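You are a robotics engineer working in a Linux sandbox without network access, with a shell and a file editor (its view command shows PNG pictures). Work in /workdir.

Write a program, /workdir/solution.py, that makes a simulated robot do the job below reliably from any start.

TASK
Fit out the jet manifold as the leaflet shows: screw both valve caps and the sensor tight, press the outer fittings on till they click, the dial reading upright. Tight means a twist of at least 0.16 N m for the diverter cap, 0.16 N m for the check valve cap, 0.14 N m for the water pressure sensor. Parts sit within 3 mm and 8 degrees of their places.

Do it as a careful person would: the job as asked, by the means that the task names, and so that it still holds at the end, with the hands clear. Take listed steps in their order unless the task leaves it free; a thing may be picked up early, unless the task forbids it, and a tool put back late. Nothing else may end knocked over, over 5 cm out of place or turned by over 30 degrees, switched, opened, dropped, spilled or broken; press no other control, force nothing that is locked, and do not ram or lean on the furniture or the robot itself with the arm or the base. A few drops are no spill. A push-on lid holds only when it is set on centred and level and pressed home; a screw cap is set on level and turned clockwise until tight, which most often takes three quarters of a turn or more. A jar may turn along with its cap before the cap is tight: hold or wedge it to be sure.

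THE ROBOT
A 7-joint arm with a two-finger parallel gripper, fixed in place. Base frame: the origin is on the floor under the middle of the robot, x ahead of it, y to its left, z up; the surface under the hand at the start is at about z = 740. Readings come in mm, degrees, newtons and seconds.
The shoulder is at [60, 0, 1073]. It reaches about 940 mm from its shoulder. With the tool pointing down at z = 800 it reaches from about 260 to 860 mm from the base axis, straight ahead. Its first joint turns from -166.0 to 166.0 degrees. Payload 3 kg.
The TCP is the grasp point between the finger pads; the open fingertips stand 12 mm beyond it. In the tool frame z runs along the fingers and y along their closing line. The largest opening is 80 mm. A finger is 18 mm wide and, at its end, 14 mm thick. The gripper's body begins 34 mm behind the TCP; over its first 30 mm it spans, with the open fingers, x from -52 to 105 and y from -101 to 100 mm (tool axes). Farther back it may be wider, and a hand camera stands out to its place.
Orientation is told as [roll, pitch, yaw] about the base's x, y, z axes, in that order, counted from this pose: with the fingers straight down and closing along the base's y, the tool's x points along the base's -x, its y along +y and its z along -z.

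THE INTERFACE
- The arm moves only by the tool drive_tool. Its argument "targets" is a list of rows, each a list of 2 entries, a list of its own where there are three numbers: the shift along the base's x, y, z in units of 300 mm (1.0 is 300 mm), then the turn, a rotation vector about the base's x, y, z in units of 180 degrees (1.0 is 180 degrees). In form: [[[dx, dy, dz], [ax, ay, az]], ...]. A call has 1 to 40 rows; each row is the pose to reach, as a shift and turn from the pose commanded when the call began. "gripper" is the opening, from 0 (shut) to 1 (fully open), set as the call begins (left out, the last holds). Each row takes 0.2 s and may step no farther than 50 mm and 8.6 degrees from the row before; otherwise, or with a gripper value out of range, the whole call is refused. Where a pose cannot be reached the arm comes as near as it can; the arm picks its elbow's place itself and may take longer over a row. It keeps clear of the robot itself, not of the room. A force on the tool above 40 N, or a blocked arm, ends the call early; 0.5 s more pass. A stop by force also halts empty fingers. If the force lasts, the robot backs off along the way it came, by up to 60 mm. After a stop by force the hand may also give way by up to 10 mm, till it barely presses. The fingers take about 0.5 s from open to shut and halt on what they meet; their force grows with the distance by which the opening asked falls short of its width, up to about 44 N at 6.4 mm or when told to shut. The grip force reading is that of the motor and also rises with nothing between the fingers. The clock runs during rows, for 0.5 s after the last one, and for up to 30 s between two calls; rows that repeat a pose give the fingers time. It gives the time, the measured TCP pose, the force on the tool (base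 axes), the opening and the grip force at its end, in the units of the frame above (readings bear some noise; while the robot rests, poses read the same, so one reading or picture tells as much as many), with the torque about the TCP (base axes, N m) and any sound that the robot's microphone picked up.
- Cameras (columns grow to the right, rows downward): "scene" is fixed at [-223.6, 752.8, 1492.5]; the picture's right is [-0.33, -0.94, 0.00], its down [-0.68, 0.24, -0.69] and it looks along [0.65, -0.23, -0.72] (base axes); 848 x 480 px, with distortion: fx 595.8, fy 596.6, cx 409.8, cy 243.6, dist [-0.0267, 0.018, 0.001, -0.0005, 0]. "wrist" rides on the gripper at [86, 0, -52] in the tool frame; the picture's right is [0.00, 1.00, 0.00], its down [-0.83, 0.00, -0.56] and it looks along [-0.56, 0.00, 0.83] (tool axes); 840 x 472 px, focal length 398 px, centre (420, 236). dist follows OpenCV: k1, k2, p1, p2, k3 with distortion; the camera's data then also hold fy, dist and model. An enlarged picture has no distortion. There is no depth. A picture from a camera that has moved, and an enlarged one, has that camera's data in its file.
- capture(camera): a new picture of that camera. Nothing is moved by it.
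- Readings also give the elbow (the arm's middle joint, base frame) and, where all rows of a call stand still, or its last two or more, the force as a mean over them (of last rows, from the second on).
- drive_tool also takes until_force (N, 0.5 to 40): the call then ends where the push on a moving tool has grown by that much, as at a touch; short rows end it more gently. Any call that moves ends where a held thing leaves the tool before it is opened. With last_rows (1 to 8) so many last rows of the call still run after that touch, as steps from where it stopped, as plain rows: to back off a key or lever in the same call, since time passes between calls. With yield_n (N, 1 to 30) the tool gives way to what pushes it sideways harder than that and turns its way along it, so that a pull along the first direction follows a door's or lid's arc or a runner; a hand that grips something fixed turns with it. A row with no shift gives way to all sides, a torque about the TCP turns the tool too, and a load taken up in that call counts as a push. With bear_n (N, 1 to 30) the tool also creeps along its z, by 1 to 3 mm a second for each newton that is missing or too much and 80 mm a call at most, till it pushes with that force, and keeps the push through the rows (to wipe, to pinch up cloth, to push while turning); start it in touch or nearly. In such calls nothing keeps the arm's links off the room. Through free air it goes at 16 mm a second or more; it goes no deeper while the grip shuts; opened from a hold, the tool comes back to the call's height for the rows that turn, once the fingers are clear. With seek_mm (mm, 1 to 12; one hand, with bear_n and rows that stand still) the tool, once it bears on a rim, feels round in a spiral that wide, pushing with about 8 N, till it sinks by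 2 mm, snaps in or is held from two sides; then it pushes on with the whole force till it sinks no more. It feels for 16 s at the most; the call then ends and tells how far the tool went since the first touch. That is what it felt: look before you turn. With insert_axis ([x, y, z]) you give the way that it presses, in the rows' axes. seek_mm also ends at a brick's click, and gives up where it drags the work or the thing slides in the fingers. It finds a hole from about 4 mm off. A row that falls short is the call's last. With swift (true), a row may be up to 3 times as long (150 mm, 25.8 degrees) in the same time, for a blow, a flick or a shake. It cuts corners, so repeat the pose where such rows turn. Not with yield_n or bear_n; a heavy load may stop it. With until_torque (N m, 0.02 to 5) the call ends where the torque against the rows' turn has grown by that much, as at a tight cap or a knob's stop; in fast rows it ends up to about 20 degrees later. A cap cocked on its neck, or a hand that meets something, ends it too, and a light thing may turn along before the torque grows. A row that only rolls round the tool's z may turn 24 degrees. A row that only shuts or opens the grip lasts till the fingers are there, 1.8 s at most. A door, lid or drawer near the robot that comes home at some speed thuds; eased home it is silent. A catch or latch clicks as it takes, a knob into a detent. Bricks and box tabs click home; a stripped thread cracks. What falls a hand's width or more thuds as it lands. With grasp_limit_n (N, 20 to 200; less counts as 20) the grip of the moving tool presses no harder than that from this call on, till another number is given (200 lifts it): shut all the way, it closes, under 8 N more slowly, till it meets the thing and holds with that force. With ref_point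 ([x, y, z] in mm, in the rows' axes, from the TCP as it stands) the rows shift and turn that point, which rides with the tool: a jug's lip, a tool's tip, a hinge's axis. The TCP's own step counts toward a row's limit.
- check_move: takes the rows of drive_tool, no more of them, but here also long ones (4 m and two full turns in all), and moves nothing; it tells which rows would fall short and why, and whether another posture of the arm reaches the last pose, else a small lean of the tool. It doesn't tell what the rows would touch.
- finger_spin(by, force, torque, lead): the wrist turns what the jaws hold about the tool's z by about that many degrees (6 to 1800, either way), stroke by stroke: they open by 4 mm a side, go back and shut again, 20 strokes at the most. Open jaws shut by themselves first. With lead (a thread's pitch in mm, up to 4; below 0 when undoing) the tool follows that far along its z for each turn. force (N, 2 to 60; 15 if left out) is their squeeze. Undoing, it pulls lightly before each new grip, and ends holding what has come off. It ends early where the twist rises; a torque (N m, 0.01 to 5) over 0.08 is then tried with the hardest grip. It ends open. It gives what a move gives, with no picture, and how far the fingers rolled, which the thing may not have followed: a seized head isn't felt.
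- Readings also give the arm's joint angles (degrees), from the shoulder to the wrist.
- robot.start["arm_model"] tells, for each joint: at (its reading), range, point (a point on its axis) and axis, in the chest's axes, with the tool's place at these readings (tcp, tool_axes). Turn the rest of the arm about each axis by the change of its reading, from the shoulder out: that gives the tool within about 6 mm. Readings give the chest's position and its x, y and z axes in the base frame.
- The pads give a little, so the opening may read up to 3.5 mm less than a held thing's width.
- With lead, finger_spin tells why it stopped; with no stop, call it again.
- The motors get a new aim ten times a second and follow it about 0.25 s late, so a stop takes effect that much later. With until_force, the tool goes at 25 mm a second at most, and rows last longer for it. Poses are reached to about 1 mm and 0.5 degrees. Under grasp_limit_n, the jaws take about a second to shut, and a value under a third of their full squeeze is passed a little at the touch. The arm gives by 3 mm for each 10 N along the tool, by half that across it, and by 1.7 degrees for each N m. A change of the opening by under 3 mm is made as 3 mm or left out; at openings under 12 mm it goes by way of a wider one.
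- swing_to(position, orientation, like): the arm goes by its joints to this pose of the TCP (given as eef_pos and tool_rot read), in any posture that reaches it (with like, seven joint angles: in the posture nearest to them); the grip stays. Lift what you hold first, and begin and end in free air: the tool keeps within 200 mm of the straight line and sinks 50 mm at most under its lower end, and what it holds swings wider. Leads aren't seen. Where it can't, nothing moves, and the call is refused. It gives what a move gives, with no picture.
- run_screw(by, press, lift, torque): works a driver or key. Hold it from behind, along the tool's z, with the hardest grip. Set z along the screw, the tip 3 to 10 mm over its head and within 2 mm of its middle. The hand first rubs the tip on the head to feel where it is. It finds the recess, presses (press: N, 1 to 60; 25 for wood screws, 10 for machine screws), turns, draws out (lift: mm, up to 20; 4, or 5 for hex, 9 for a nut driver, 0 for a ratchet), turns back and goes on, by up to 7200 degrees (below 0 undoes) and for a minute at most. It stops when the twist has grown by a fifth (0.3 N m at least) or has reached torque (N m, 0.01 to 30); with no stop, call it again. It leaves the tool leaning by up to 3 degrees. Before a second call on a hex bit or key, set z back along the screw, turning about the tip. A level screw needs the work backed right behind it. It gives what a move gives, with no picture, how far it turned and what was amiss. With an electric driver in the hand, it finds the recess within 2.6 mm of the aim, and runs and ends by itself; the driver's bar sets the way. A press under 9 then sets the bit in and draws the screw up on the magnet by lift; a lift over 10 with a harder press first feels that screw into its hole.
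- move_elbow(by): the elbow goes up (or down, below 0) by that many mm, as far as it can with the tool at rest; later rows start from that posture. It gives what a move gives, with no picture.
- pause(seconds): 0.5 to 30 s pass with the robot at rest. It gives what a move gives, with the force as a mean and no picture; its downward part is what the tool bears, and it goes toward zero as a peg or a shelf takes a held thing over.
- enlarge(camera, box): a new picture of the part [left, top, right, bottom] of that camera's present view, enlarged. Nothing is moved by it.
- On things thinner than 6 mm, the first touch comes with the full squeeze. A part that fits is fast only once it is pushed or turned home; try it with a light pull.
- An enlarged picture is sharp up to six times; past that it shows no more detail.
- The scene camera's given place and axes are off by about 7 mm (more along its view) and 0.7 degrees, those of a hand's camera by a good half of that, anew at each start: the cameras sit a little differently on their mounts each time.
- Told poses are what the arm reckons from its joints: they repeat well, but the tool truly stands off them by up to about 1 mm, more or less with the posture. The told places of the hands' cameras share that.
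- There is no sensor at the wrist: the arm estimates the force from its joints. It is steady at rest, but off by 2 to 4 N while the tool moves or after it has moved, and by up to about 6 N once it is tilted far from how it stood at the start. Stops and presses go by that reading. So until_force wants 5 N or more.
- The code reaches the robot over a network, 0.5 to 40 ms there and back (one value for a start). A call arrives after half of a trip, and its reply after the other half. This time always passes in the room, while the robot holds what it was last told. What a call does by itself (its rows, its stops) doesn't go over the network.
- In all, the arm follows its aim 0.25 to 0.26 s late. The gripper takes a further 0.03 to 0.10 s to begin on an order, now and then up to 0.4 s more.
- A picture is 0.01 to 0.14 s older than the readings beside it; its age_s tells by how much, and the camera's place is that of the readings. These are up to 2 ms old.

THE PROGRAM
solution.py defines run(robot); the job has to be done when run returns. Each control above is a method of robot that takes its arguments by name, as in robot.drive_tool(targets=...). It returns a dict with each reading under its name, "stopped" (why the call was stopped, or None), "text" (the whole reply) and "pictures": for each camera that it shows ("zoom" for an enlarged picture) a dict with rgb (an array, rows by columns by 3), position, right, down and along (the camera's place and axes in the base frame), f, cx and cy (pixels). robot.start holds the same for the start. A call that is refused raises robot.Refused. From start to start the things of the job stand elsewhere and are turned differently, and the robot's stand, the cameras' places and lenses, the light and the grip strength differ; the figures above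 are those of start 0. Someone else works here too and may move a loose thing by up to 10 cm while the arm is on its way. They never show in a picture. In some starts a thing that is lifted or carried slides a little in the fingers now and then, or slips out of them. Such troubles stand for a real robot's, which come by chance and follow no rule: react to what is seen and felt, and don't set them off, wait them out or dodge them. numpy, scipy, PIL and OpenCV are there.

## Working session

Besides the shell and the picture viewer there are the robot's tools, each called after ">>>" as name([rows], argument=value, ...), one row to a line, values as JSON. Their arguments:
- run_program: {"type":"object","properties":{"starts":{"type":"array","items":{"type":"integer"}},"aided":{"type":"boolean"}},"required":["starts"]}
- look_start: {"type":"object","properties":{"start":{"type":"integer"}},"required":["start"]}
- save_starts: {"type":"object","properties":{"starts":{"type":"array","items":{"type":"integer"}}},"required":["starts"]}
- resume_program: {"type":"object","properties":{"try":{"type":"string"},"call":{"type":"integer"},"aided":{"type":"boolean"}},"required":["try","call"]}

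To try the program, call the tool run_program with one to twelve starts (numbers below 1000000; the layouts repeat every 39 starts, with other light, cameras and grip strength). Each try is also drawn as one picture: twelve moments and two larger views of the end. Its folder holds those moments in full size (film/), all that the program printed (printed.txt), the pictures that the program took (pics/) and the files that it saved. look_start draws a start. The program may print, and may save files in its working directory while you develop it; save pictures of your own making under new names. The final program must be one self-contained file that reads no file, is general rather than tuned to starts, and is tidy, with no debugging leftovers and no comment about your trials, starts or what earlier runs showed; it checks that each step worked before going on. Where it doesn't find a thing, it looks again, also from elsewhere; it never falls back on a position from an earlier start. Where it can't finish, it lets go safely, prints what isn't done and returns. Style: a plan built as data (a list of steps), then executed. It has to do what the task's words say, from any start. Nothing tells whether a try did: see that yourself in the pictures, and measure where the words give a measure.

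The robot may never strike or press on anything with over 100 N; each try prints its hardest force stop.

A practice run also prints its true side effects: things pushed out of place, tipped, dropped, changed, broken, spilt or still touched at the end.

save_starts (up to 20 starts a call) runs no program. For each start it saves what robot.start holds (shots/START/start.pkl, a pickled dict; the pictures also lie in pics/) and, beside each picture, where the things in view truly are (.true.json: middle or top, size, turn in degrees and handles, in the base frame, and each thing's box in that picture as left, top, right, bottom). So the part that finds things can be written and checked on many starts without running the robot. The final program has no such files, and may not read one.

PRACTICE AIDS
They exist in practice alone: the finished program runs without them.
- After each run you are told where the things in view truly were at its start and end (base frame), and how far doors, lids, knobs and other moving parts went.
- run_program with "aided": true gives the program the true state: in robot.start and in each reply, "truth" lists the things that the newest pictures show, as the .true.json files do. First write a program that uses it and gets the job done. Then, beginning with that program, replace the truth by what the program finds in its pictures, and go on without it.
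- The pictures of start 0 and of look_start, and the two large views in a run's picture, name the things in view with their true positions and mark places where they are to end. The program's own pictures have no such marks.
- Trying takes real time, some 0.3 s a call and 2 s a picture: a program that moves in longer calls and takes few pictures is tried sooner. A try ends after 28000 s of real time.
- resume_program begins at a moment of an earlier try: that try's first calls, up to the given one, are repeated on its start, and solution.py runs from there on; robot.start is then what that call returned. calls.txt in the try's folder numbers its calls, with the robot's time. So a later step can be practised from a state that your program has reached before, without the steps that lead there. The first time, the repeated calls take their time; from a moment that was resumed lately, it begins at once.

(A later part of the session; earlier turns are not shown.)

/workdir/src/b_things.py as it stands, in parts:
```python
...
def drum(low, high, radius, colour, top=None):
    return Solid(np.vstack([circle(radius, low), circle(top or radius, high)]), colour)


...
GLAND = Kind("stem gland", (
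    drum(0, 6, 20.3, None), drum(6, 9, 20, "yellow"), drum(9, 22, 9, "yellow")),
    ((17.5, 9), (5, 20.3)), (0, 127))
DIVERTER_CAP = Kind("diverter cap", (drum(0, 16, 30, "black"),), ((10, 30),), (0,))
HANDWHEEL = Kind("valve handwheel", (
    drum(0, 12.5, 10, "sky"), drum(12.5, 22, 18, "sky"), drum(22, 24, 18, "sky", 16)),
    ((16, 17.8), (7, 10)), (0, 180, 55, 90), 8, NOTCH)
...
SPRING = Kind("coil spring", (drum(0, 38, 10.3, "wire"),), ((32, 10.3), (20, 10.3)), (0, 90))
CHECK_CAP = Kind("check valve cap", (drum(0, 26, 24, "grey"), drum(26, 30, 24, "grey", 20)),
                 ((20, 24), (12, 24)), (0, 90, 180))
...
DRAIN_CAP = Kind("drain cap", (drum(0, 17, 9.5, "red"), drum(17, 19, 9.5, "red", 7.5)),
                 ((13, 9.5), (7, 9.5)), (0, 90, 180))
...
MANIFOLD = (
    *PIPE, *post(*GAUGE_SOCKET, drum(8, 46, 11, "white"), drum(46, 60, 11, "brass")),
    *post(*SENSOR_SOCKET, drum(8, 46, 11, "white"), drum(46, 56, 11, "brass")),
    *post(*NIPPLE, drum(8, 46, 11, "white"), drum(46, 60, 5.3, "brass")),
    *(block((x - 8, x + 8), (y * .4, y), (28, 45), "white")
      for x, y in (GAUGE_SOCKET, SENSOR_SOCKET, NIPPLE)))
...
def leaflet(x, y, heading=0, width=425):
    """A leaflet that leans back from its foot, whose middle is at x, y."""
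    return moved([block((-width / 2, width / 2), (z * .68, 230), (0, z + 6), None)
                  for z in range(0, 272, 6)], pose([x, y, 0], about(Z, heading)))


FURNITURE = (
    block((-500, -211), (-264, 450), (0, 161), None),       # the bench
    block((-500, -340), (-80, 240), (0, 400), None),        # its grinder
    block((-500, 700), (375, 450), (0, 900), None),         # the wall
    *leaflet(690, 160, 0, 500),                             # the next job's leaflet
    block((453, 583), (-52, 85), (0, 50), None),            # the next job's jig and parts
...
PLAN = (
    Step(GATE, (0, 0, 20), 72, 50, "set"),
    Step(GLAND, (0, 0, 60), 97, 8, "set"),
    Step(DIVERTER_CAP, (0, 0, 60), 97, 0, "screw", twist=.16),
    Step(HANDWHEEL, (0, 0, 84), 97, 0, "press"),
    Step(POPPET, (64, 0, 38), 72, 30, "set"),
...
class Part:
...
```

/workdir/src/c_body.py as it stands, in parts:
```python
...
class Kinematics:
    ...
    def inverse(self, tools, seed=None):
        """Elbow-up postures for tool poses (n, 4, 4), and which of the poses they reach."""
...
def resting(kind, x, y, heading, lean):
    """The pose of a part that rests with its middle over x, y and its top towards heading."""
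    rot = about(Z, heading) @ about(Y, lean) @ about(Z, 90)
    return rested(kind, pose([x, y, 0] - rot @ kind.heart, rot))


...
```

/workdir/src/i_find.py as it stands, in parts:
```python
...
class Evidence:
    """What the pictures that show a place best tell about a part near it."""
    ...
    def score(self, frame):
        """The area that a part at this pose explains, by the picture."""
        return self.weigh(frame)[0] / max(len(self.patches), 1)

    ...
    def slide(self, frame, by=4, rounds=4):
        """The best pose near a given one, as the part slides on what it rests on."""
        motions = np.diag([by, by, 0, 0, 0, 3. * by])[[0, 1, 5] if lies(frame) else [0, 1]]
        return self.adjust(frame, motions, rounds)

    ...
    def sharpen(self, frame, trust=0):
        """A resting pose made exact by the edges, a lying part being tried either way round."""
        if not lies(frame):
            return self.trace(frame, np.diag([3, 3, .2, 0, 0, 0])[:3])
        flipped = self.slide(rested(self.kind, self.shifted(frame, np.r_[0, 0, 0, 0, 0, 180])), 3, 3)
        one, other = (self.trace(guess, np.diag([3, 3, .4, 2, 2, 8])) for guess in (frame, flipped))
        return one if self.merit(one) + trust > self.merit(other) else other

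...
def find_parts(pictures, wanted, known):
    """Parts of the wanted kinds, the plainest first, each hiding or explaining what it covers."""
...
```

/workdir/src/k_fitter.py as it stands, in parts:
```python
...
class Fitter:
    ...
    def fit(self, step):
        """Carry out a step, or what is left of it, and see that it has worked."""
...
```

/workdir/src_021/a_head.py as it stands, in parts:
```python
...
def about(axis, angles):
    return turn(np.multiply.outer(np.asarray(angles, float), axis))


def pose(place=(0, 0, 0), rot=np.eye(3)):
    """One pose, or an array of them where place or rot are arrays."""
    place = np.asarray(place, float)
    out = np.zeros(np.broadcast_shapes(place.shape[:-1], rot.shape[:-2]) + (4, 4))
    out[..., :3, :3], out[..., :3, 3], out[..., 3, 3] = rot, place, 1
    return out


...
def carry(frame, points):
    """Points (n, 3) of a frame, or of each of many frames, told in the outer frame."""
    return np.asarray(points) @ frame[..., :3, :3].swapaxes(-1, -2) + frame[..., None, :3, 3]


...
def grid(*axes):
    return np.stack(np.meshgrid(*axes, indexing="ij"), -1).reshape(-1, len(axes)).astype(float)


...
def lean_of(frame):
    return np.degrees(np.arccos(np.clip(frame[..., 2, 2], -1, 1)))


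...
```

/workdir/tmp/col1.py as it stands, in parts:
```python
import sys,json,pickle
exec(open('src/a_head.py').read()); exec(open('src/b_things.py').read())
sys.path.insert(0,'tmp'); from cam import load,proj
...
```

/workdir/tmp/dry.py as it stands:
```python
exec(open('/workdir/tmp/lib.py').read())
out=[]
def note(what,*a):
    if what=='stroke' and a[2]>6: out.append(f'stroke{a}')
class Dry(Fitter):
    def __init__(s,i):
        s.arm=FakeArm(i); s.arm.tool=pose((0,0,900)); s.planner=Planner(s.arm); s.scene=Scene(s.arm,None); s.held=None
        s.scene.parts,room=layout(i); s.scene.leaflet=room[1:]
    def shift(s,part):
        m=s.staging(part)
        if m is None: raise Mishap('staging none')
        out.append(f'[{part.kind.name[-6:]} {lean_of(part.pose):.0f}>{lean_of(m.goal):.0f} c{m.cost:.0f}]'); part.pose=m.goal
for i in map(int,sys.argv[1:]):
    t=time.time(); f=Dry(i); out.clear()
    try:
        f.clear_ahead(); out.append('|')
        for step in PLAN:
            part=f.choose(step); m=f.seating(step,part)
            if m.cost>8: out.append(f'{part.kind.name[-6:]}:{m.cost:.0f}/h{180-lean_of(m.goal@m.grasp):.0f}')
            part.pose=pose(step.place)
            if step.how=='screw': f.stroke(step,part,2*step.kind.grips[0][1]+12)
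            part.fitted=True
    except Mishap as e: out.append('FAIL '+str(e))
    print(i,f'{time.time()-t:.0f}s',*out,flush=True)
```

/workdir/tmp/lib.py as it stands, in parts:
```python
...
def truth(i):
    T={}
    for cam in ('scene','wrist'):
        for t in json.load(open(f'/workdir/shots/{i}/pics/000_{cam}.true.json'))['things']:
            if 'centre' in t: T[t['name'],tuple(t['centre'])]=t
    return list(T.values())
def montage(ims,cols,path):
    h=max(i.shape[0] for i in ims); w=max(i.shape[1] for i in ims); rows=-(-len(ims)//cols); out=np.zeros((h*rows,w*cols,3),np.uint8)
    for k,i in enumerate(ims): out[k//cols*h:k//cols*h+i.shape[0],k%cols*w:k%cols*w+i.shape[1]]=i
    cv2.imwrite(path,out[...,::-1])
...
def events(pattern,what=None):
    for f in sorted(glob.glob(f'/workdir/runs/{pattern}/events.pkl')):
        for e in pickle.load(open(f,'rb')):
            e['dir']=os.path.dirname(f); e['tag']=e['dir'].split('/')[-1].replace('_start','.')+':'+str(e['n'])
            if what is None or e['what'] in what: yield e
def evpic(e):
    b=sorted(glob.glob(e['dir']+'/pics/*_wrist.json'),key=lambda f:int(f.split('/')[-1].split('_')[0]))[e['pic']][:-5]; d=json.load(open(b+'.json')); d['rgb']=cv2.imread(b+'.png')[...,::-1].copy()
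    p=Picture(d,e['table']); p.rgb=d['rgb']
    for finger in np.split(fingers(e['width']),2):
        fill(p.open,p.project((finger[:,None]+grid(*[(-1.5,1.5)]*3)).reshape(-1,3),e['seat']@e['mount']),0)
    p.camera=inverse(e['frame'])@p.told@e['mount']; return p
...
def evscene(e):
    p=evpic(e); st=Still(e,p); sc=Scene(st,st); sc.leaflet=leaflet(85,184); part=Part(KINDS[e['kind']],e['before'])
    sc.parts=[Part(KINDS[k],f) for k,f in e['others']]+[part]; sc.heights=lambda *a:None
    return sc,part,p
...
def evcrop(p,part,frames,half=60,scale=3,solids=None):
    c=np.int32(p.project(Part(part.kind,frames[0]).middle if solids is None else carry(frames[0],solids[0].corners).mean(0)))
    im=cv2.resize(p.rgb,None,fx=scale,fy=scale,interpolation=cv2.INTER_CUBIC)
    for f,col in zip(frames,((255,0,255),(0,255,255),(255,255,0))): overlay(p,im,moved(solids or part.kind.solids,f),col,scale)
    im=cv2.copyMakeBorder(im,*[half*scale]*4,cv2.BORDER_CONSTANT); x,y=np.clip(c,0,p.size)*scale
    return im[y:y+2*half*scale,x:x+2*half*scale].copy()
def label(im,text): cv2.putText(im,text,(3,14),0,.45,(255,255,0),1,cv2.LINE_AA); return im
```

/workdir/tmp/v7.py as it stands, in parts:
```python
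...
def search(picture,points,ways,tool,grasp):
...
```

```bash
cd /workdir; cat dev/log.py dev/drop.py; cat tmp/lib.py; cat tmp/v10.py; cat tmp/fallen.py
```

```text
import pickle, time, re, traceback
LOG=open('log.txt','w'); EVENTS=[]; TAP=None; FIT=None
class Tap:
    def __init__(s,robot): s.r=robot; s.start=robot.start; s.Refused=robot.Refused; s.truth=robot.start.get('truth',[]); s.time=0; s.n=0; s.pics=0; s.last=None
    def __getattr__(s,name):
        def call(**k):
            try: o=getattr(s.r,name)(**k)
            except s.Refused as e: say('  ! refused',name,e,np.round(FIT.arm.joints),np.round(k.get('like',0))); raise
            s.n+=1; s.time=o.get('time',s.time); s.pics+=name=='capture'
            if o.get('truth'): s.truth=o['truth']
            if 'seek_mm' in k: say('  seek',re.sub(r'\s+',' ',' '.join(l for l in o['text'].split('\n') if not re.match(r'(time|eef|tool_rot|wrist_f|ft_|grip_|joint|elbow|chest|truth|mean)',l)))[:300])
            if o.get('heard') and o['heard']!='snap' or (o.get('stopped') and 'until_force' not in k and name!='finger_spin'): say('  !',name,o.get('heard'),o.get('stopped'))
            return o
        return call
def say(*a): print(f'{TAP.n} {TAP.time:.0f}s p{TAP.pics}',*a,file=LOG,flush=True)
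def f1(v): return '('+' '.join(f'{x:.1f}' for x in v)+')'
def things():
    T=TAP.truth; T=T.get('things',[]) if isinstance(T,dict) else T
    return [t for t in T if 'centre' in t]
def true(part,frame):
    arm=FIT.arm; c=carry(frame,[Z*part.kind.length/2])[0]; L=[(carry(inverse(arm.frame),[t['centre']])[0],t) for t in things() if t['name']==part.kind.name]
    if not L: return ''
    p,t=min(L,key=lambda x:np.linalg.norm(x[0]-c)); R=arm.tool[:3,:3]
    out=f"err{f1((p-c)@R)} tilt {t['tilt']}/{lean_of(frame):.0f}"
    if part.kind.folds and t['tilt']<20: out+=f" spin {wrap(t['yaw']-heading_of((arm.frame@frame)[:3,0]),360/part.kind.folds):.0f}"
    if np.linalg.norm(p-c)>3: out+=' OFF'
    if abs(t['tilt']-lean_of(frame))>12: out+=' TILT'
    return out
def note(what,*a):
    arm=FIT.arm
    if what=='stock': return say(what,len(a[0]),*[p.kind.name[-6:]+f1(p.middle)+true(p,p.pose) for p in a[0] if 'OFF' in true(p,p.pose) or p.kind not in (BARB,SENSOR,STOPPER) and lean_of(p.pose)>20 or 'TILT' in true(p,p.pose)])
    if a and isinstance(a[0],Part):
        part,frame=a[:2]; R=arm.tool[:3,:3]; d=(Part(part.kind,frame).middle-part.middle)@R; w=turn_of(frame[:3,:3]@part.pose[:3,:3].T)@R
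        if what in ('look','reach','hover','inspect'):
            EVENTS.append(dict(what=what,n=TAP.n,pic=TAP.pics,kind=part.kind.name,before=part.pose,after=frame,tool=arm.tool,width=arm.width,frame=arm.frame,mount=FIT.scene.eyes.mount,seat=FIT.scene.eyes.seat,table=FIT.scene.eyes.table,truth=[t for t in things() if t['name']==part.kind.name],others=[(p.kind.name,p.pose) for p in FIT.scene.parts if p is not part]))
            pickle.dump(EVENTS,open('events.pkl','wb'))
        return say(what,part.kind.name[-6:],f'at{f1(Part(part.kind,frame).middle)} h{180-lean_of(arm.tool):.0f}',f'moved{f1(d)}{f1(w)}'*(what in ('look','hover','spin')),true(part,frame),*[f'{x:.2f}' for x in a[2:]])
    say(what,*[round(x,3) if isinstance(x,float) else x for x in a])
real_run=run; real_init=Fitter.__init__
def init(s,robot):
    global FIT; FIT=s; real_init(s,robot)
Fitter.__init__=init
def run(robot):
    global TAP; TAP=Tap(robot); t=time.process_time()
    try: real_run(TAP)
    except Exception: print(traceback.format_exc()[-500:]); say(traceback.format_exc())
    print('fitted',sum(p.fitted for p in FIT.scene.parts),'cpu',round(time.process_time()-t))
real_bring=Fitter.bring; DROPPED=set(); RNG=None
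def bring(s,move,plan,rise):
    global RNG
    if RNG is None: RNG=np.random.default_rng(int(abs(s.arm.robot.start['eef_pos'][0])*10)+int(abs(s.arm.frame[1,3])*100))
    kind=s.held.kind
    if rise!=30 and kind not in DROPPED and kind not in (BARB,SENSOR,DIVERTER_CAP):
        DROPPED.add(kind)
        if RNG.random()<.6:
            heights=s.scene.heights(s.held); goal=raised(move.goal@s.grasp,rise); a=s.arm.tool[:3,3]; b=goal[:3,3].copy()
            here=a+(b-a)*RNG.uniform(.3,.85); here[2]=max(b[2],150); start=pose(here,goal[:3,:3])
            j,c=s.planner.postures(start[None],heights,move.place_joints)
            if np.isfinite(c[0]):
                s.arm.travel(start,j[0],heights)
                s.arm.drive(pose(unit((b-a)*(1,1,0))*60)@start,step=20,opening=s.width+10)
                say('DROP',kind.name,here.round()); s.arm.rest(); raise Mishap('dropped on purpose')
    return real_bring(s,move,plan,rise)
Fitter.bring=bring
import sys,json,pickle,glob,time,os
for f in sorted(glob.glob('/workdir/src/[a-x]_*.py')): exec(compile(open(f).read(),f,'exec'))
np.set_printoptions(suppress=True,linewidth=200)
KINDS={k.name:k for k in (GATE,GLAND,DIVERTER_CAP,HANDWHEEL,POPPET,SPRING,CHECK_CAP,BARB,STOPPER,GAUGE,SENSOR,DRAIN_CAP)}
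def true_pose(t,off=0):
    k=KINDS[t['name']]; L=t['size'][2]
    if t['tilt']<20: R=about(Z,t['yaw'])
    else: R=about(Z,t['yaw']+off+(-180 if k is SENSOR else 90 if k is GAUGE else -90))@about(Y,t['tilt'])@about(Z,90)
    return pose(np.array(t['centre'])-R[:,2]*L/2,R)
def start(i): return pickle.load(open(f'/workdir/shots/{i}/start.pkl','rb'))
def truth(i):
    T={}
    for cam in ('scene','wrist'):
        for t in json.load(open(f'/workdir/shots/{i}/pics/000_{cam}.true.json'))['things']:
            if 'centre' in t: T[t['name'],tuple(t['centre'])]=t
    return list(T.values())
def montage(ims,cols,path):
    h=max(i.shape[0] for i in ims); w=max(i.shape[1] for i in ims); rows=-(-len(ims)//cols); out=np.zeros((h*rows,w*cols,3),np.uint8)
    for k,i in enumerate(ims): out[k//cols*h:k//cols*h+i.shape[0],k%cols*w:k%cols*w+i.shape[1]]=i
    cv2.imwrite(path,out[...,::-1])
def exactM(i):
    x,y,yaw,ex=pickle.load(open('/workdir/tmp/mpose.pkl','rb'))[i%39]
    if i%39==5: y=36
    R=about(Z,yaw)[:2,:2]; o={-90:(665,36.6),-45:(338.3,673.5),-135:(573.5,-384.9)}[yaw]
    d=(np.array([x,y])-o)@R; d=np.round(d/50)*50
    return pose([*(o+R@d),740],about(Z,yaw))
def overlay(pic,rgb,solids,col=(255,0,255),scale=1):
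    for s in solids:
        c=s.corners
        if ((c-pic.camera[:3,3])@pic.camera[:3,2]).min()<15: continue
        q=(pic.project(c)+.5)*scale-.5
        if len(c)==8:
            for a in range(8):
                for b in (1,2,4):
                    if not a&b: cv2.line(rgb,*[tuple(np.int32(np.clip(q[k],-1e5,1e5)*16)) for k in (a,a|b)],col,1,cv2.LINE_AA,4)
        else:
            cv2.polylines(rgb,[cv2.convexHull(np.int32(q*16)),np.int32(q[len(q)//2:]*16)],True,col,1,cv2.LINE_AA,4)
    return rgb
def survey(i,recal=True):
    d=pickle.load(open(sorted(glob.glob(f'/workdir/runs/*_start{i}/survey.pkl'))[-1],'rb'))
    P=[]; table=Picture(d['start']['pictures']['scene'],None).table
    for s in d['shots']:
        p=Picture(s,table); p.rgb=s['rgb']; P.append(p)
        for finger in np.split(fingers(80),2):
            fill(p.open,p.project((finger[:,None]+grid(*[(-1.5,1.5)]*3)).reshape(-1,3),d['seat']),0)
    if recal: d['frame'],d['mount'],d['e']=calibrate(P,d['second'])
    for p in P: p.camera=inverse(d['frame'])@p.told@d['mount']
    return P,d

class FakeArm:
    def __init__(s,i): s.kinematics=Kinematics(start(i)); s.frame=exactM(i)
def layout(i):
    M=exactM(i); leaf=pickle.load(open('/workdir/tmp/leaf.pkl','rb'))
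    parts=[Part(KINDS[t['name']],inverse(M)@true_pose(t,90*(i==38 and 'sensor' in t['name']))) for t in truth(i) if t['name'] in KINDS]
    return parts,[STAND,*(leaflet(*leaf[i]) if i in leaf else leaflet(85,180,0,425))]
import builtins
builtins.note=lambda *a:None
def events(pattern,what=None):
    for f in sorted(glob.glob(f'/workdir/runs/{pattern}/events.pkl')):
        for e in pickle.load(open(f,'rb')):
            e['dir']=os.path.dirname(f); e['tag']=e['dir'].split('/')[-1].replace('_start','.')+':'+str(e['n'])
            if what is None or e['what'] in what: yield e
def evpic(e):
    b=sorted(glob.glob(e['dir']+'/pics/*_wrist.json'),key=lambda f:int(f.split('/')[-1].split('_')[0]))[e['pic']][:-5]; d=json.load(open(b+'.json')); d['rgb']=cv2.imread(b+'.png')[...,::-1].copy()
    p=Picture(d,e['table']); p.rgb=d['rgb']
    for finger in np.split(fingers(e['width']),2):
        fill(p.open,p.project((finger[:,None]+grid(*[(-1.5,1.5)]*3)).reshape(-1,3),e['seat']@e['mount']),0)
    p.camera=inverse(e['frame'])@p.told@e['mount']; return p
class Still:
    def __init__(s,e,p): s.tool=e['tool']; s.p=p; s.width=e['width']; s.frame=e['frame']
    def shoot(s): return s.p
    def look(s,*a): return s.p
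def evscene(e):
    p=evpic(e); st=Still(e,p); sc=Scene(st,st); sc.leaflet=leaflet(85,184); part=Part(KINDS[e['kind']],e['before'])
    sc.parts=[Part(KINDS[k],f) for k,f in e['others']]+[part]; sc.heights=lambda *a:None
    return sc,part,p
def everr(e,frame):
    k=KINDS[e['kind']]; c=carry(frame,[Z*k.length/2])[0]
    L=[(carry(inverse(e['frame']),[t['centre']])[0]-c,t['tilt']) for t in e['truth']]
    return min(L,key=lambda x:np.linalg.norm(x[0])) if L else (np.full(3,np.nan),np.nan)
def evcrop(p,part,frames,half=60,scale=3,solids=None):
    c=np.int32(p.project(Part(part.kind,frames[0]).middle if solids is None else carry(frames[0],solids[0].corners).mean(0)))
    im=cv2.resize(p.rgb,None,fx=scale,fy=scale,interpolation=cv2.INTER_CUBIC)
    for f,col in zip(frames,((255,0,255),(0,255,255),(255,255,0))): overlay(p,im,moved(solids or part.kind.solids,f),col,scale)
    im=cv2.copyMakeBorder(im,*[half*scale]*4,cv2.BORDER_CONSTANT); x,y=np.clip(c,0,p.size)*scale
    return im[y:y+2*half*scale,x:x+2*half*scale].copy()
def label(im,text): cv2.putText(im,text,(3,14),0,.45,(255,255,0),1,cv2.LINE_AA); return im
exec(open('/workdir/tmp/lib.py').read())
E=list(events('022_start15'))
e=dict(E[-1]); P=[]
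for k in range(64,71): e['pic']=k; e['width']=80; P.append(evpic(e))
known=[*MANIFOLD,*FURNITURE,*leaflet(81,167)]
place=np.array([-68,-296,15.]); ev=Evidence(P,POPPET,place,known)
for lean in POPPET.rests:
    middle=place
    for by in (5,2):
        frames=[resting(POPPET,*middle[:2],h,lean) for h in range(0,360,20 if lean%180 else 360)]
        frame=ev.slide(max(frames,key=ev.score),by,2); middle=Part(POPPET,frame).middle
        print(lean,middle.round(),heading_of(frame[:3,2]).round(),ev.score(frame),ev.fit(frame))
f,pl=ev.sharpen(frame); print(pl,ev.fit(f),Part(POPPET,f).middle.round(),heading_of(f[:3,2]).round())
src=open('/workdir/tmp/dry.py').read().split('for i in map')[0]; exec(src.replace('part.pose=m.goal','part.pose=settled(part.kind,m.goal,m.goal)'))
i=int(sys.argv[1]); rng=np.random.default_rng(i); names=sys.argv[2:]
for n,step in enumerate(PLAN):
    k=step.kind
    if k is BARB or k is SENSOR or names and not any(x in k.name for x in names): continue
    for lean in k.rests:
        if lean==0 or k is STOPPER and lean==90: continue
        f=Dry(i); out.clear(); t=time.time()
        for s in PLAN[:n]:
            p=next(p for p in f.scene.loose() if p.kind is s.kind); p.pose=pose(s.place); p.fitted=True
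        part=next(p for p in f.scene.loose() if p.kind is k); H=f.scene.heights(part)
        while True:
            part.pose=resting(k,rng.uniform(-150,330),rng.uniform(-250,110),rng.uniform(0,360),lean)
            if H.room(carry(part.pose,k.skin)[None]+Z*2.5)[0]>0: break
        at=part.middle[:2].round()
        try: part=f.choose(step); m=f.seating(step,part); out.append(f'seat {m.cost:.0f}/h{180-lean_of(m.goal@m.grasp):.0f}')
        except Mishap as e: out.append('FAIL '+str(e))
        print(i,k.name[-8:],lean,at,f'{time.time()-t:.0f}s',*out,flush=True)
```

```bash
cd /workdir; for s in 20 34 24; do echo == $s; grep -nE "DROP|stock|MISHAP|missing|unclear|  !" runs/023_start$s/log.txt | cut -c1-210 | head -32; done
```

```text
== 20
4:33 43s p11 stock 14
17:67 119s p16 DROP diverter gate [-60.   1. 153.]
18:68 120s p16 MISHAP dropped on purpose
22:104 172s p25 stock 14
37:139 236s p31 DROP stem gland [ 21. -26. 150.]
38:140 237s p31 MISHAP dropped on purpose
45:181 290s p41 stock 14
100:309 560s p57   ! drive_tool None stopped in row 3: it sank and bears again, or is held from two sides; the commanded pose is now the measured one
107:329 586s p60   ! drive_tool thud None
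108:329 586s p60 DROP coil spring [-55. -51. 150.]
109:330 587s p60 MISHAP dropped on purpose
116:372 636s p70 stock 14 spring(-183.7 -53.3 19.0)err(-1.9 8.7 8.7) tilt 89/0 OFF TILT
122:381 659s p72 MISHAP the fingers missed the coil spring
124:410 694s p80 stock 14 spring(-183.8 -54.7 19.0)err(-3.3 8.6 8.4) tilt 89/0 OFF TILT
130:420 721s p82 MISHAP the fingers missed the coil spring
132:451 759s p90 missing 0
133:476 801s p98 stock 14 spring(-182.8 -52.9 19.0)err(0.3 9.6 9.0) tilt 89/0 OFF TILT
138:486 832s p100   ! drive_tool thud None
140:486 832s p100 MISHAP the fingers missed the coil spring
141:487 833s p100   ! pause thud None
143:517 871s p108 missing 0
144:542 913s p116 stock 14 spring(-33.5 -12.0 27.0)err(149.3 -78.1 768.6) tilt 90/0 OFF TILT
163:580 1001s p122 MISHAP found no way to take the coil spring
165:609 1036s p130 missing 1
166:634 1080s p138 stock 14 spring(-33.5 -12.1 27.0)err(147.9 -76.8 769.0) tilt 90/0 OFF TILT
169:634 1080s p138 MISHAP found no way to take the coil spring
171:663 1126s p146 missing 1
172:688 1171s p154 stock 14 spring(-36.7 -12.7 27.0)err(158.4 33.2 770.2) tilt 90/0 OFF TILT
175:688 1171s p154 MISHAP found no way to take the coil spring
177:717 1220s p162 missing 1
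178:742 1266s p170 stock 14 spring(-41.8 180.2 10.3)err(247.1 -270.0 758.8) tilt 90/90 OFF
189:762 1307s p173 MISHAP found no way to take the coil spring
== 34
4:33 41s p11 stock 14
17:68 126s p16 DROP diverter gate [ -16. -112.  156.]
18:69 127s p16 MISHAP dropped on purpose
25:110 181s p26 stock 14 r gate(-87.0 -171.2 20.6)err(-0.0 -0.5 0.8) tilt 90/89 poppet(-148.7 -189.2 12.1)err(-1.9 -0.5 -0.2) tilt 102/103
49:171 280s p35 DROP stem gland [-58.  -2. 150.]
50:172 280s p35 MISHAP dropped on purpose
57:212 327s p45 stock 14  gland(-169.7 -18.9 6.9)err(1.8 -10.0 -2.7) tilt 133/0 OFF TILT poppet(-148.6 -189.8 12.4)err(-2.6 -0.2 -0.1) tilt 102/102
61:217 347s p46 MISHAP found no way to take the stem gland
67:228 361s p48 MISHAP the fingers missed the stem gland
69:259 397s p56 missing 0
70:283 443s p64 stock 14  gland(-164.6 -62.5 6.9)err(3.4 -5.9 0.2) tilt 180/0 OFF TILT poppet(-148.8 -189.5 12.0)err(-2.2 -0.5 0.0) tilt 102/103
74:289 466s p65 MISHAP stopped in row 7: the force on the tool changed by as much as was asked; the commanded pose now lies on the row's line, as far along as the tool got
76:318 502s p73 missing 1
77:342 546s p81 stock 14  gland(-165.3 -62.7 6.9)err(4.1 -6.6 0.2) tilt 180/0 OFF TILT poppet(-148.8 -189.6 12.1)err(-2.3 -0.5 0.1) tilt 102/103
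82:348 572s p82 MISHAP stopped in row 7: the force on the tool changed by as much as was asked; the commanded pose now lies on the row's line, as far along as the tool got
84:377 608s p90 missing 0
85:401 651s p98 stock 14  gland(-164.9 -63.2 6.9)err(2.7 -5.2 0.1) tilt 179/0 OFF TILT poppet(-148.8 -189.9 12.2)err(-2.6 -0.4 0.2) tilt 102/103
91:411 680s p100 MISHAP stopped in row 6: the force on the tool changed by as much as was asked; the commanded pose now lies on the row's line, as far along as the tool got
93:440 714s p108 missing 0
94:464 761s p116 stock 14  gland(-166.7 -60.9 6.9)err(1.9 -5.0 0.1) tilt 180/0 OFF TILT poppet(-148.9 -189.5 12.2)err(-2.2 -0.5 0.2) tilt 102/103
99:470 788s p117 MISHAP stopped in row 8: the force on the tool changed by as much as was asked; the commanded pose now lies on the row's line, as far along as the tool got
101:499 823s p125 missing 0
102:523 868s p133 stock 14  gland(-166.4 -60.6 6.9)err(2.3 -4.7 0.1) tilt 180/0 OFF TILT poppet(-148.8 -189.5 12.2)err(-2.2 -0.5 0.1) tilt 102/103
107:530 894s p134 MISHAP stopped in row 7: the force on the tool changed by as much as was asked; the commanded pose now lies on the row's line, as far along as the tool got
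109:559 929s p142 missing 0
110:583 972s p150 stock 14  gland(-171.4 -70.6 6.9)err(2.3 -4.8 0.1) tilt 180/0 OFF TILT poppet(-148.9 -189.6 12.2)err(-2.3 -0.6 0.2) tilt 102/103
115:589 1000s p151 MISHAP stopped in row 6: the force on the tool changed by as much as was asked; the commanded pose now lies on the row's line, as far along as the tool got
== 24
4:33 41s p11 stock 14
25:87 149s p19 unclear [[-123.0, 74.0, 350.0], [0.0, 0.0, 153.0]] [[24.0, 40.0, -0.0, 57.0, -0.0, 83.0, -46.0], [17.0, 27.0, -0.0, 108.0, -0.0, 44.0, 37.0]]
26:89 154s p19   ! swing_to None the force on the tool passed its limit at 40 N (the readings are from after the stop); the commanded pose is now the measured one
27:89 154s p19 MISHAP the force on the tool passed its limit at 40 N (the readings are from after the stop); the commanded pose is now the measured one
34:131 203s p29 stock 14
49:167 260s p35 DROP stem gland [-17. -45. 150.]
50:168 261s p35 MISHAP dropped on purpose
57:209 308s p45 missing 1
58:233 350s p53 stock 13
59:233 350s p53 MISHAP the stem gland is not to be seen
61:262 396s p61 missing 1
62:286 437s p69 stock 13
63:286 437s p69 MISHAP the stem gland is not to be seen
65:315 483s p77 missing 1
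66:339 530s p85 stock 13
67:339 530s p85 MISHAP the stem gland is not to be seen
69:368 575s p93 missing 1
70:392 618s p101 stock 13
71:392 618s p101 MISHAP the stem gland is not to be seen
73:421 665s p109 missing 1
74:445 708s p117 stock 13
75:445 708s p117 MISHAP the stem gland is not to be seen
77:474 757s p125 missing 1
78:498 800s p133 stock 13
79:498 800s p133 MISHAP the stem gland is not to be seen
81:527 846s p141 missing 1
82:551 891s p149 stock 13
83:551 891s p149 MISHAP the stem gland is not to be seen
85:580 940s p157 missing 1
86:604 987s p165 stock 13
87:604 987s p165 MISHAP the stem gland is not to be seen
```

```bash
cd /workdir; cat > tmp/v11.py <<'EOF'
exec(open('/workdir/tmp/lib.py').read())
def pics_of(run,a,b):
    E=list(events(run)); e=dict(E[-1]); P=[]
    for k in range(a,b): e['pic']=k; e['width']=80; P.append(evpic(e))
    return P,E
def rests(ev,place,leans):
    out=[]
    for lean in leans:
        middle=place
        for by,shifts in ((5,(-9,0,9)),(2,(0,))):
            frames=[resting(ev.kind,*(middle+about(Z,h)@X*s)[:2],h,lean) for h,s in (grid(range(0,360,20),shifts) if lean%180 else [(0,0)])]
            frame=ev.slide(max(frames,key=ev.score),by,2); middle=Part(ev.kind,frame).middle
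        f,pl=ev.sharpen(frame)
        print(f'  lean {lean} at {middle.round()} score {ev.score(frame):.0f} fit {ev.fit(frame):.2f} | sharp: lean {lean_of(f):.0f} plain {pl:.2f} fit {ev.fit(f):.2f} score {ev.score(f):.0f}')
        out.append(f)
    return out
if __name__=='__main__':
    ims=[]
    for run,a,b,kind,place,leans in (('023_start20',63,70,SPRING,(-184,-53),(0,90)),('023_start34',38,45,GLAND,(-170,-19),(0,132,180)),('023_start34',57,64,GLAND,(-165,-62),(0,132,180))):
        P,E=pics_of(run,a,b); known=[*MANIFOLD,*FURNITURE,*leaflet(85,184)]
        place=np.array([*place,15.]); ev=Evidence(P,kind,place,known); print(run,kind.name,len(ev.patches))
        F=rests(ev,place,leans)
        for pa in (ev.patches+ev.patches)[:4]: ims.append(evcrop(pa.picture,Part(kind,F[0]),F,half=45,scale=3))
    montage(ims,4,'/workdir/tmp/o.png')
EOF
python3 tmp/v11.py; grep -i gland runs/023_start24/*.txt | grep -v "^runs/023_start24/log\|printed" | head -5 | cut -c1-250; python3 -c "
exec(open('/workdir/tmp/lib.py').read())
e=list(events('023_start24'))[-1]; print(carry(inverse(e['frame']),[(572,176,750)]))"
```

```text
023_start20 coil spring 1
  lean 0 at [-182.  -54.   19.] score 192 fit 0.47 | sharp: lean 0 plain 0.30 fit 0.46 score 190
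  lean 90 at [-190.  -51.   10.] score 190 fit 0.45 | sharp: lean 90 plain 0.31 fit 0.48 score 190
023_start34 stem gland 1
  lean 0 at [-172.  -18.    7.] score 467 fit 0.35 | sharp: lean 0 plain 0.23 fit 0.35 score 455
  lean 132 at [-173.  -20.   17.] score 231 fit 0.29 | sharp: lean 132 plain 0.33 fit 0.27 score 225
  lean 180 at [-180.  -12.   15.] score 34 fit 0.05 | sharp: lean 180 plain 0.26 fit 0.04 score 29
023_start34 stem gland 2
  lean 0 at [-162.  -63.    7.] score 614 fit 0.46 | sharp: lean 0 plain 0.27 fit 0.45 score 608
  lean 132 at [-163.  -60.   17.] score 198 fit 0.20 | sharp: lean 132 plain 0.27 fit 0.19 score 195
  lean 180 at [-172.  -48.   15.] score 27 fit 0.02 | sharp: lean 180 plain 0.22 fit 0.02 score 26
[[ 10.32694409 -93.20153585   9.91368967]]
```

View /workdir/tmp/o.png

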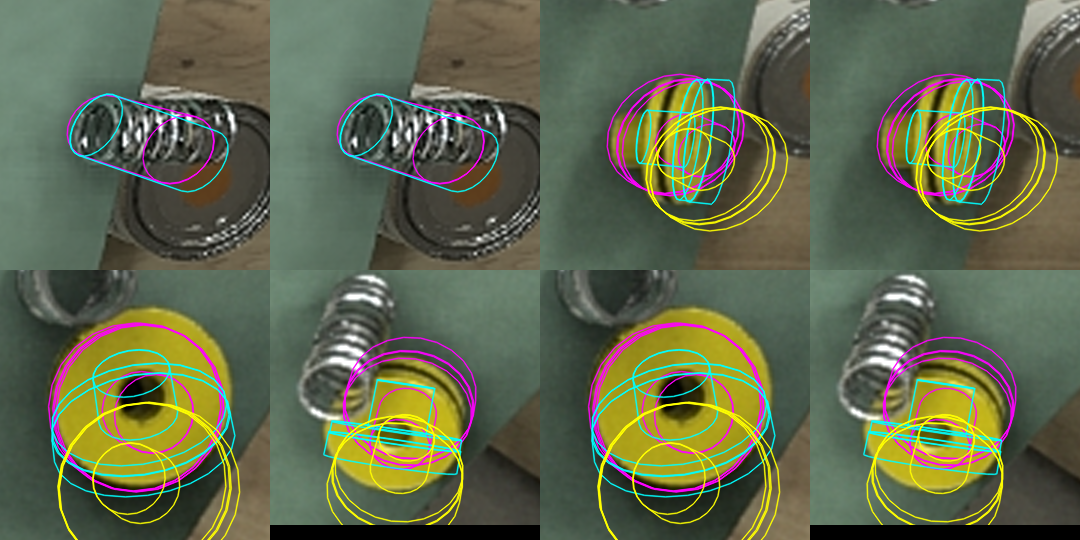

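```bash
cd /workdir; ls runs/023_start34/ runs/023_start34/pics | head -24; ls runs/023_start34/pics | wc -l; ls tmp/*.py | tr '\n' ' '; du -sh runs; df -h . | tail -1
```

```text
runs/023_start34/:
calls.txt
events.pkl
film
film.png
log.txt
pics
printed.txt
solution.py

runs/023_start34/pics:
000_scene.json
000_scene.png
000_wrist.json
000_wrist.png
003_wrist.json
003_wrist.png
007_wrist.json
007_wrist.png
010_wrist.json
010_wrist.png
014_wrist.json
014_wrist.png
017_wrist.json
306
tmp/c1.py tmp/c2.py tmp/c3.py tmp/c4.py tmp/cam.py tmp/col0.py tmp/col1.py tmp/col2.py tmp/col3.py tmp/col4.py tmp/d1.py tmp/d2.py tmp/d3.py tmp/dry.py tmp/f1.py tmp/f2.py tmp/fallen.py tmp/findm.py tmp/geo.py tmp/geo2.py tmp/geo3.py tmp/lib.py tmp/mont.py tmp/ortho.py tmp/p1.py tmp/p2.py tmp/p3.py tmp/q.py tmp/rect.py tmp/t.py tmp/t1.py tmp/v1.py tmp/v10.py tmp/v11.py tmp/v2.py tmp/v3.py tmp/v4.py tmp/v5.py tmp/v6.py tmp/v7.py tmp/v8.py tmp/v9.py tmp/w1.py 2.7G	runs
/dev/vda        252G  4.4G   77G   6% /
```

```bash
cd /workdir; cat > tmp/v12.py <<'EOF'
exec(open('/workdir/tmp/lib.py').read())
ims=[]
for e in events('022_start*',('look','reach','hover')):
    if e['kind']=='stem gland' and len(ims)<8 and e['what']!='reach':
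        sc,part,p=evscene(e); ims.append(label(evcrop(p,part,[e['after']],half=70,scale=2,solids=[drum(0,.1,20,None)]),e['tag']+e['what']))
montage(ims,4,'/workdir/tmp/o.png')
EOF
python3 tmp/v12.py
```

```text
(no output)
```

View /workdir/tmp/o.png

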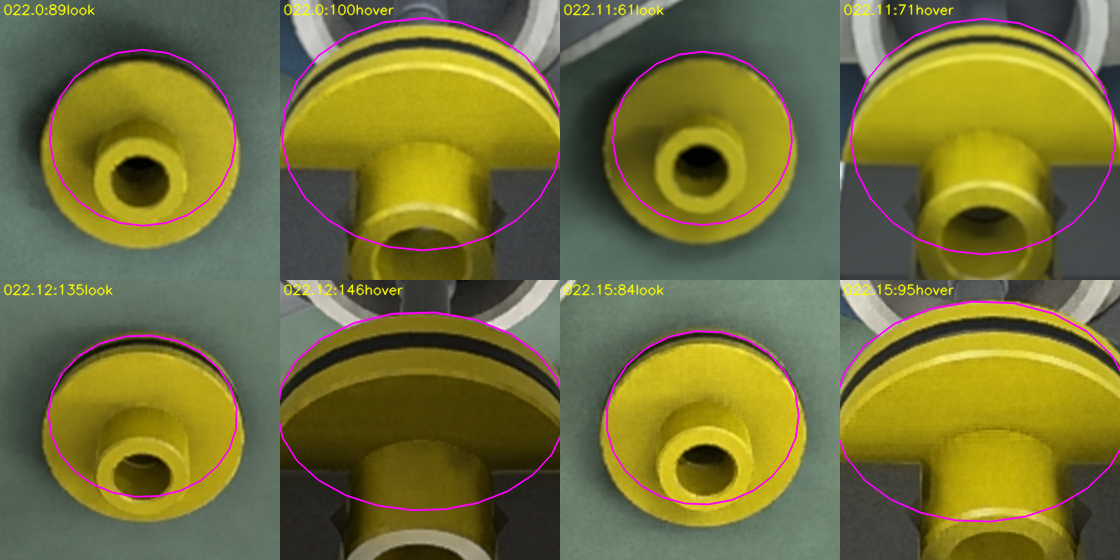

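```bash
cd /workdir; cp -r src src_023; python3 - <<'EOF'
import re
def sub(f,a,b):
    s=open(f).read(); assert s.count(a)==1,(f,a,s.count(a)); open(f,'w').write(s.replace(a,b))
sub('src/b_things.py','''    drum(0, 6, 20.3, None), drum(6, 9, 20, "yellow"), drum(9, 22, 9, "yellow")),
    ((17.5, 9), (5, 20.3)), (0, 127))''','''    drum(0, 3, 20, "yellow"), drum(3, 6, 20.3, None), drum(6, 9, 20, "yellow"),
    drum(9, 22, 9, "yellow")), ((17.5, 9), (5, 20.3)), (0, 131, 180))''')
EOF
cat > tmp/reg.py <<'EOF'
# finder regression on the first surveys of earlier runs
exec(open('/workdir/tmp/lib.py').read())
def pics_of(run,a,b):
    E=list(events(run)); e=dict(E[0]); P=[]
    for k in range(a,b): e['pic']=k; e['width']=80; P.append(evpic(e))
    return P,e
def leaf_of(run):
    import re
    l=[x for x in open(f'/workdir/runs/{run}/log.txt') if 'leaflet' in x][0]; return leaflet(*map(float,re.search(r'\[(.*)\]',l).group(1).split()))
if __name__=='__main__':
  for d in sys.argv[1:]:
    for run in sorted(map(os.path.basename,glob.glob('/workdir/runs/'+d))):
        if not os.path.exists(f'/workdir/runs/{run}/events.pkl'): continue
        i=int(run.split('start')[1]); P,e=pics_of(run,1,12); t=time.time()
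        parts=find_parts(P,[s.kind for s in PLAN],[*MANIFOLD,*FURNITURE,*leaf_of(run)]); T=truth(i%39); out=[]
        for p in parts:
            c=carry(p.pose,[Z*p.kind.length/2])[0]; L=[(np.linalg.norm(carry(inverse(e['frame']),[x['centre']])[0]-c),x['tilt']) for x in T if x['name']==p.kind.name]
            if L and (min(L)[0]>3 or abs(min(L)[1]-lean_of(p.pose))>10): out.append(f'{p.kind.name} off {min(L)[0]:.0f} tilt {min(L)[1]}/{lean_of(p.pose):.0f}')
        print(run,len(parts),f'{time.time()-t:.0f}s',*out,flush=True)
EOF
python3 - <<'EOF'
exec(open('/workdir/tmp/lib.py').read())
for lean in range(120,142,2):
    print(lean, round(-carry(pose(rot=about(Y,lean)),GLAND.corners-GLAND.heart)[:,2].min(),2),end='; ')
EOF
python3 tmp/v11.py; (python3 tmp/reg.py '022_start*' > tmp/r1.txt &  python3 tmp/reg.py '023_start*' > tmp/r2.txt; wait); cat tmp/r1.txt tmp/r2.txt
```

```text
120 18.34; 122 18.04; 124 17.72; 126 17.37; 128 17.01; 130 16.63; 132 16.75; 134 16.91; 136 17.06; 138 17.19; 140 17.3; 023_start20 coil spring 1
  lean 0 at [-182.  -54.   19.] score 192 fit 0.47 | sharp: lean 0 plain 0.30 fit 0.46 score 190
  lean 90 at [-190.  -51.   10.] score 190 fit 0.45 | sharp: lean 90 plain 0.31 fit 0.48 score 190
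023_start34 stem gland 1
  lean 0 at [-175.  -16.    7.] score 450 fit 0.37 | sharp: lean 0 plain 0.24 fit 0.37 score 444
  lean 132 at [-170.  -20.   17.] score 470 fit 0.38 | sharp: lean 133 plain 0.46 fit 0.44 score 478
  lean 180 at [-166.  -21.   15.] score 437 fit 0.34 | sharp: lean 180 plain 0.28 fit 0.33 score 432
023_start34 stem gland 2
  lean 0 at [-162.  -63.    7.] score 591 fit 0.44 | sharp: lean 0 plain 0.28 fit 0.44 score 583
  lean 132 at [-161.  -64.   17.] score 690 fit 0.47 | sharp: lean 132 plain 0.32 fit 0.47 score 685
  lean 180 at [-159.  -66.   15.] score 748 fit 0.52 | sharp: lean 180 plain 0.45 fit 0.51 score 740
022_start0 14 16s
022_start11 14 18s
022_start12 14 15s
022_start15 14 16s
022_start16 14 16s
022_start17 14 17s
022_start22 14 18s
022_start3 14 18s
022_start4 14 17s
023_start19 14 15s
023_start20 14 17s
023_start21 14 17s
023_start24 14 17s
023_start25 14 18s
023_start26 14 17s
023_start33 14 17s
023_start34 14 17s
```

```bash
cd /workdir; grep -h -A0 "stock" runs/023_start{19,21,25,26,33}/log.txt -H | sed 's/runs\///; s/\/log.txt//' | cut -c1-230 | grep -v "stock 14$"; grep -c DROP runs/023_start*/log.txt
```

```text
--
023_start19:276 476s p49 stock 14 spring(38.7 -54.7 18.3)err(-1.2 -1.4 0.1) tilt 90/90
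--
023_start19:519 912s p90 stock 14 spring(64.0 0.0 63.0)err(-0.4 -1.3 0.0) tilt 180/0 TILT
--
023_start19:762 1367s p124 stock 14 spring(64.0 0.0 63.0)err(-0.4 -1.3 -0.1) tilt 180/0 TILT in cap(316.9 -51.9 9.5)err(-0.5 -0.3 -0.6) tilt 90/90
--
--
--
--
023_start21:333 573s p65 stock 14 dwheel(6.0 122.2 8.8)err(0.2 -1.0 -0.3) tilt 180/180
--
--
023_start21:571 941s p110 stock 14 ve cap(59.4 -176.3 15.0)err(-1.3 -0.7 -0.8) tilt 180/180
--
--
--
--
--
--
023_start25:235 379s p54 stock 14 r gate(41.0 -245.7 20.6)err(-0.5 0.4 0.8) tilt 90/89
--
--
023_start25:549 919s p105 stock 14 ve cap(138.7 -251.0 15.0)err(0.2 0.1 0.2) tilt 180/180
--
--
--
--
023_start26:312 520s p58 stock 14 ve cap(-42.2 -126.6 15.0)err(0.1 -0.9 0.1) tilt 180/180
--
--
023_start26:668 1113s p116 stock 13
--
023_start26:722 1189s p132 stock 13
--
023_start26:776 1263s p148 stock 13
--
023_start26:830 1335s p164 stock 13
--
023_start26:884 1410s p180 stock 13
--
023_start26:938 1487s p196 stock 13
--
023_start26:992 1561s p212 stock 13
--
023_start26:1046 1635s p228 stock 13
--
--
--
--
--
--
023_start33:477 797s p94 stock 14 spring(25.8 -123.8 10.3)err(0.2 0.3 -0.1) tilt 90/90
--
023_start33:561 933s p111 stock 14 spring(64.0 0.0 63.0)err(-0.9 0.6 -0.7) tilt 180/0 TILT
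--
023_start33:812 1370s p146 stock 14 spring(64.0 0.0 63.0)err(-0.9 0.6 -0.7) tilt 180/0 TILT
--
023_start33:975 1720s p170 stock 14 spring(64.0 0.0 63.0)err(-0.9 0.6 -0.7) tilt 180/0 TILT
runs/023_start19/log.txt:2
runs/023_start20/log.txt:3
runs/023_start21/log.txt:4
runs/023_start24/log.txt:1
runs/023_start25/log.txt:4
runs/023_start26/log.txt:3
runs/023_start33/log.txt:5
runs/023_start34/log.txt:2
```

```bash
cd /workdir; cat > tmp/v13.py <<'EOF'
exec(open('/workdir/tmp/v11.py').read().split("if __name__")[0])
ims=[]
for run,b,kind,place in (('023_start21',65,HANDWHEEL,(6,122)),('023_start21',110,CHECK_CAP,(59,-176)),('023_start25',105,CHECK_CAP,(139,-251)),('023_start26',58,CHECK_CAP,(-42,-127)),('023_start19',124,DRAIN_CAP,(317,-52)),('023_start33',94,SPRING,(26,-124)),('023_start20',98,SPRING,(-184,-53)),('023_start24',53,GLAND,(10,-93))):
    P,E=pics_of(run,b-(14 if run[-2:] in('20','24') else 6),b+1); known=[*MANIFOLD,*FURNITURE,*leaflet(85,184)]
    place=np.array([*place,15.]); ev=Evidence(P,kind,place,known); print(run,kind.name,len(ev.patches))
    F=rests(ev,place,kind.rests)
    for pa in (ev.patches+ev.patches)[:1]: ims.append(evcrop(pa.picture,Part(kind,F[0]),F[:1],half=45,scale=3))
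montage(ims,4,'/workdir/tmp/o.png')
EOF
python3 tmp/v13.py
```

```text
023_start21 valve handwheel 5
  lean 0 at [  8. 118.  15.] score 367 fit 0.31 | sharp: lean 0 plain 0.26 fit 0.30 score 351
  lean 180 at [  6. 122.   9.] score 470 fit 0.41 | sharp: lean 180 plain 0.43 fit 0.42 score 473
  lean 55 at [  8. 118.  17.] score 391 fit 0.34 | sharp: lean 55 plain 0.26 fit 0.33 score 381
  lean 90 at [  8. 116.  18.] score 379 fit 0.36 | sharp: lean 89 plain 0.28 fit 0.35 score 370
023_start21 check valve cap 5
  lean 0 at [  59. -176.   15.] score 593 fit 0.24 | sharp: lean 0 plain 0.34 fit 0.24 score 592
  lean 90 at [  59. -176.   24.] score 453 fit 0.19 | sharp: lean 90 plain 0.20 fit 0.19 score 429
  lean 180 at [  59. -176.   15.] score 651 fit 0.26 | sharp: lean 180 plain 0.38 fit 0.25 score 644
023_start25 check valve cap 4
  lean 0 at [ 138. -251.   15.] score 420 fit 0.15 | sharp: lean 0 plain 0.34 fit 0.15 score 419
  lean 90 at [ 137. -249.   24.] score 305 fit 0.12 | sharp: lean 90 plain 0.23 fit 0.12 score 305
  lean 180 at [ 139. -250.   15.] score 515 fit 0.19 | sharp: lean 180 plain 0.36 fit 0.18 score 512
023_start26 check valve cap 5
  lean 0 at [ -43. -126.   15.] score 643 fit 0.26 | sharp: lean 0 plain 0.35 fit 0.26 score 640
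  lean 90 at [ -40. -127.   24.] score 494 fit 0.21 | sharp: lean 90 plain 0.24 fit 0.21 score 488
  lean 180 at [ -42. -126.   15.] score 705 fit 0.28 | sharp: lean 180 plain 0.42 fit 0.28 score 703
023_start19 drain cap 5
  lean 0 at [317. -51.  10.] score 175 fit 0.43 | sharp: lean 0 plain 0.37 fit 0.42 score 170
  lean 90 at [317. -51.  10.] score 192 fit 0.46 | sharp: lean 90 plain 0.54 fit 0.46 score 192
  lean 180 at [316. -52.  10.] score 177 fit 0.43 | sharp: lean 180 plain 0.41 fit 0.43 score 176
023_start33 coil spring 5
  lean 0 at [  26. -124.   19.] score 308 fit 0.38 | sharp: lean 0 plain 0.32 fit 0.38 score 310
  lean 90 at [  26. -124.   10.] score 538 fit 0.56 | sharp: lean 90 plain 0.35 fit 0.56 score 539
023_start20 coil spring 5
  lean 0 at [-182.  -53.   19.] score 167 fit 0.51 | sharp: lean 0 plain 0.36 fit 0.53 score 163
  lean 90 at [-192.  -53.   10.] score 169 fit 0.52 | sharp: lean 90 plain 0.50 fit 0.55 score 166
023_start24 stem gland 5
  lean 0 at [ 10. -90.   7.] score 339 fit 0.25 | sharp: lean 0 plain 0.24 fit 0.25 score 335
  lean 131 at [ 10. -92.  17.] score 430 fit 0.35 | sharp: lean 131 plain 0.33 fit 0.35 score 428
  lean 180 at [ 10. -93.  15.] score 499 fit 0.35 | sharp: lean 180 plain 0.54 fit 0.35 score 496
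```

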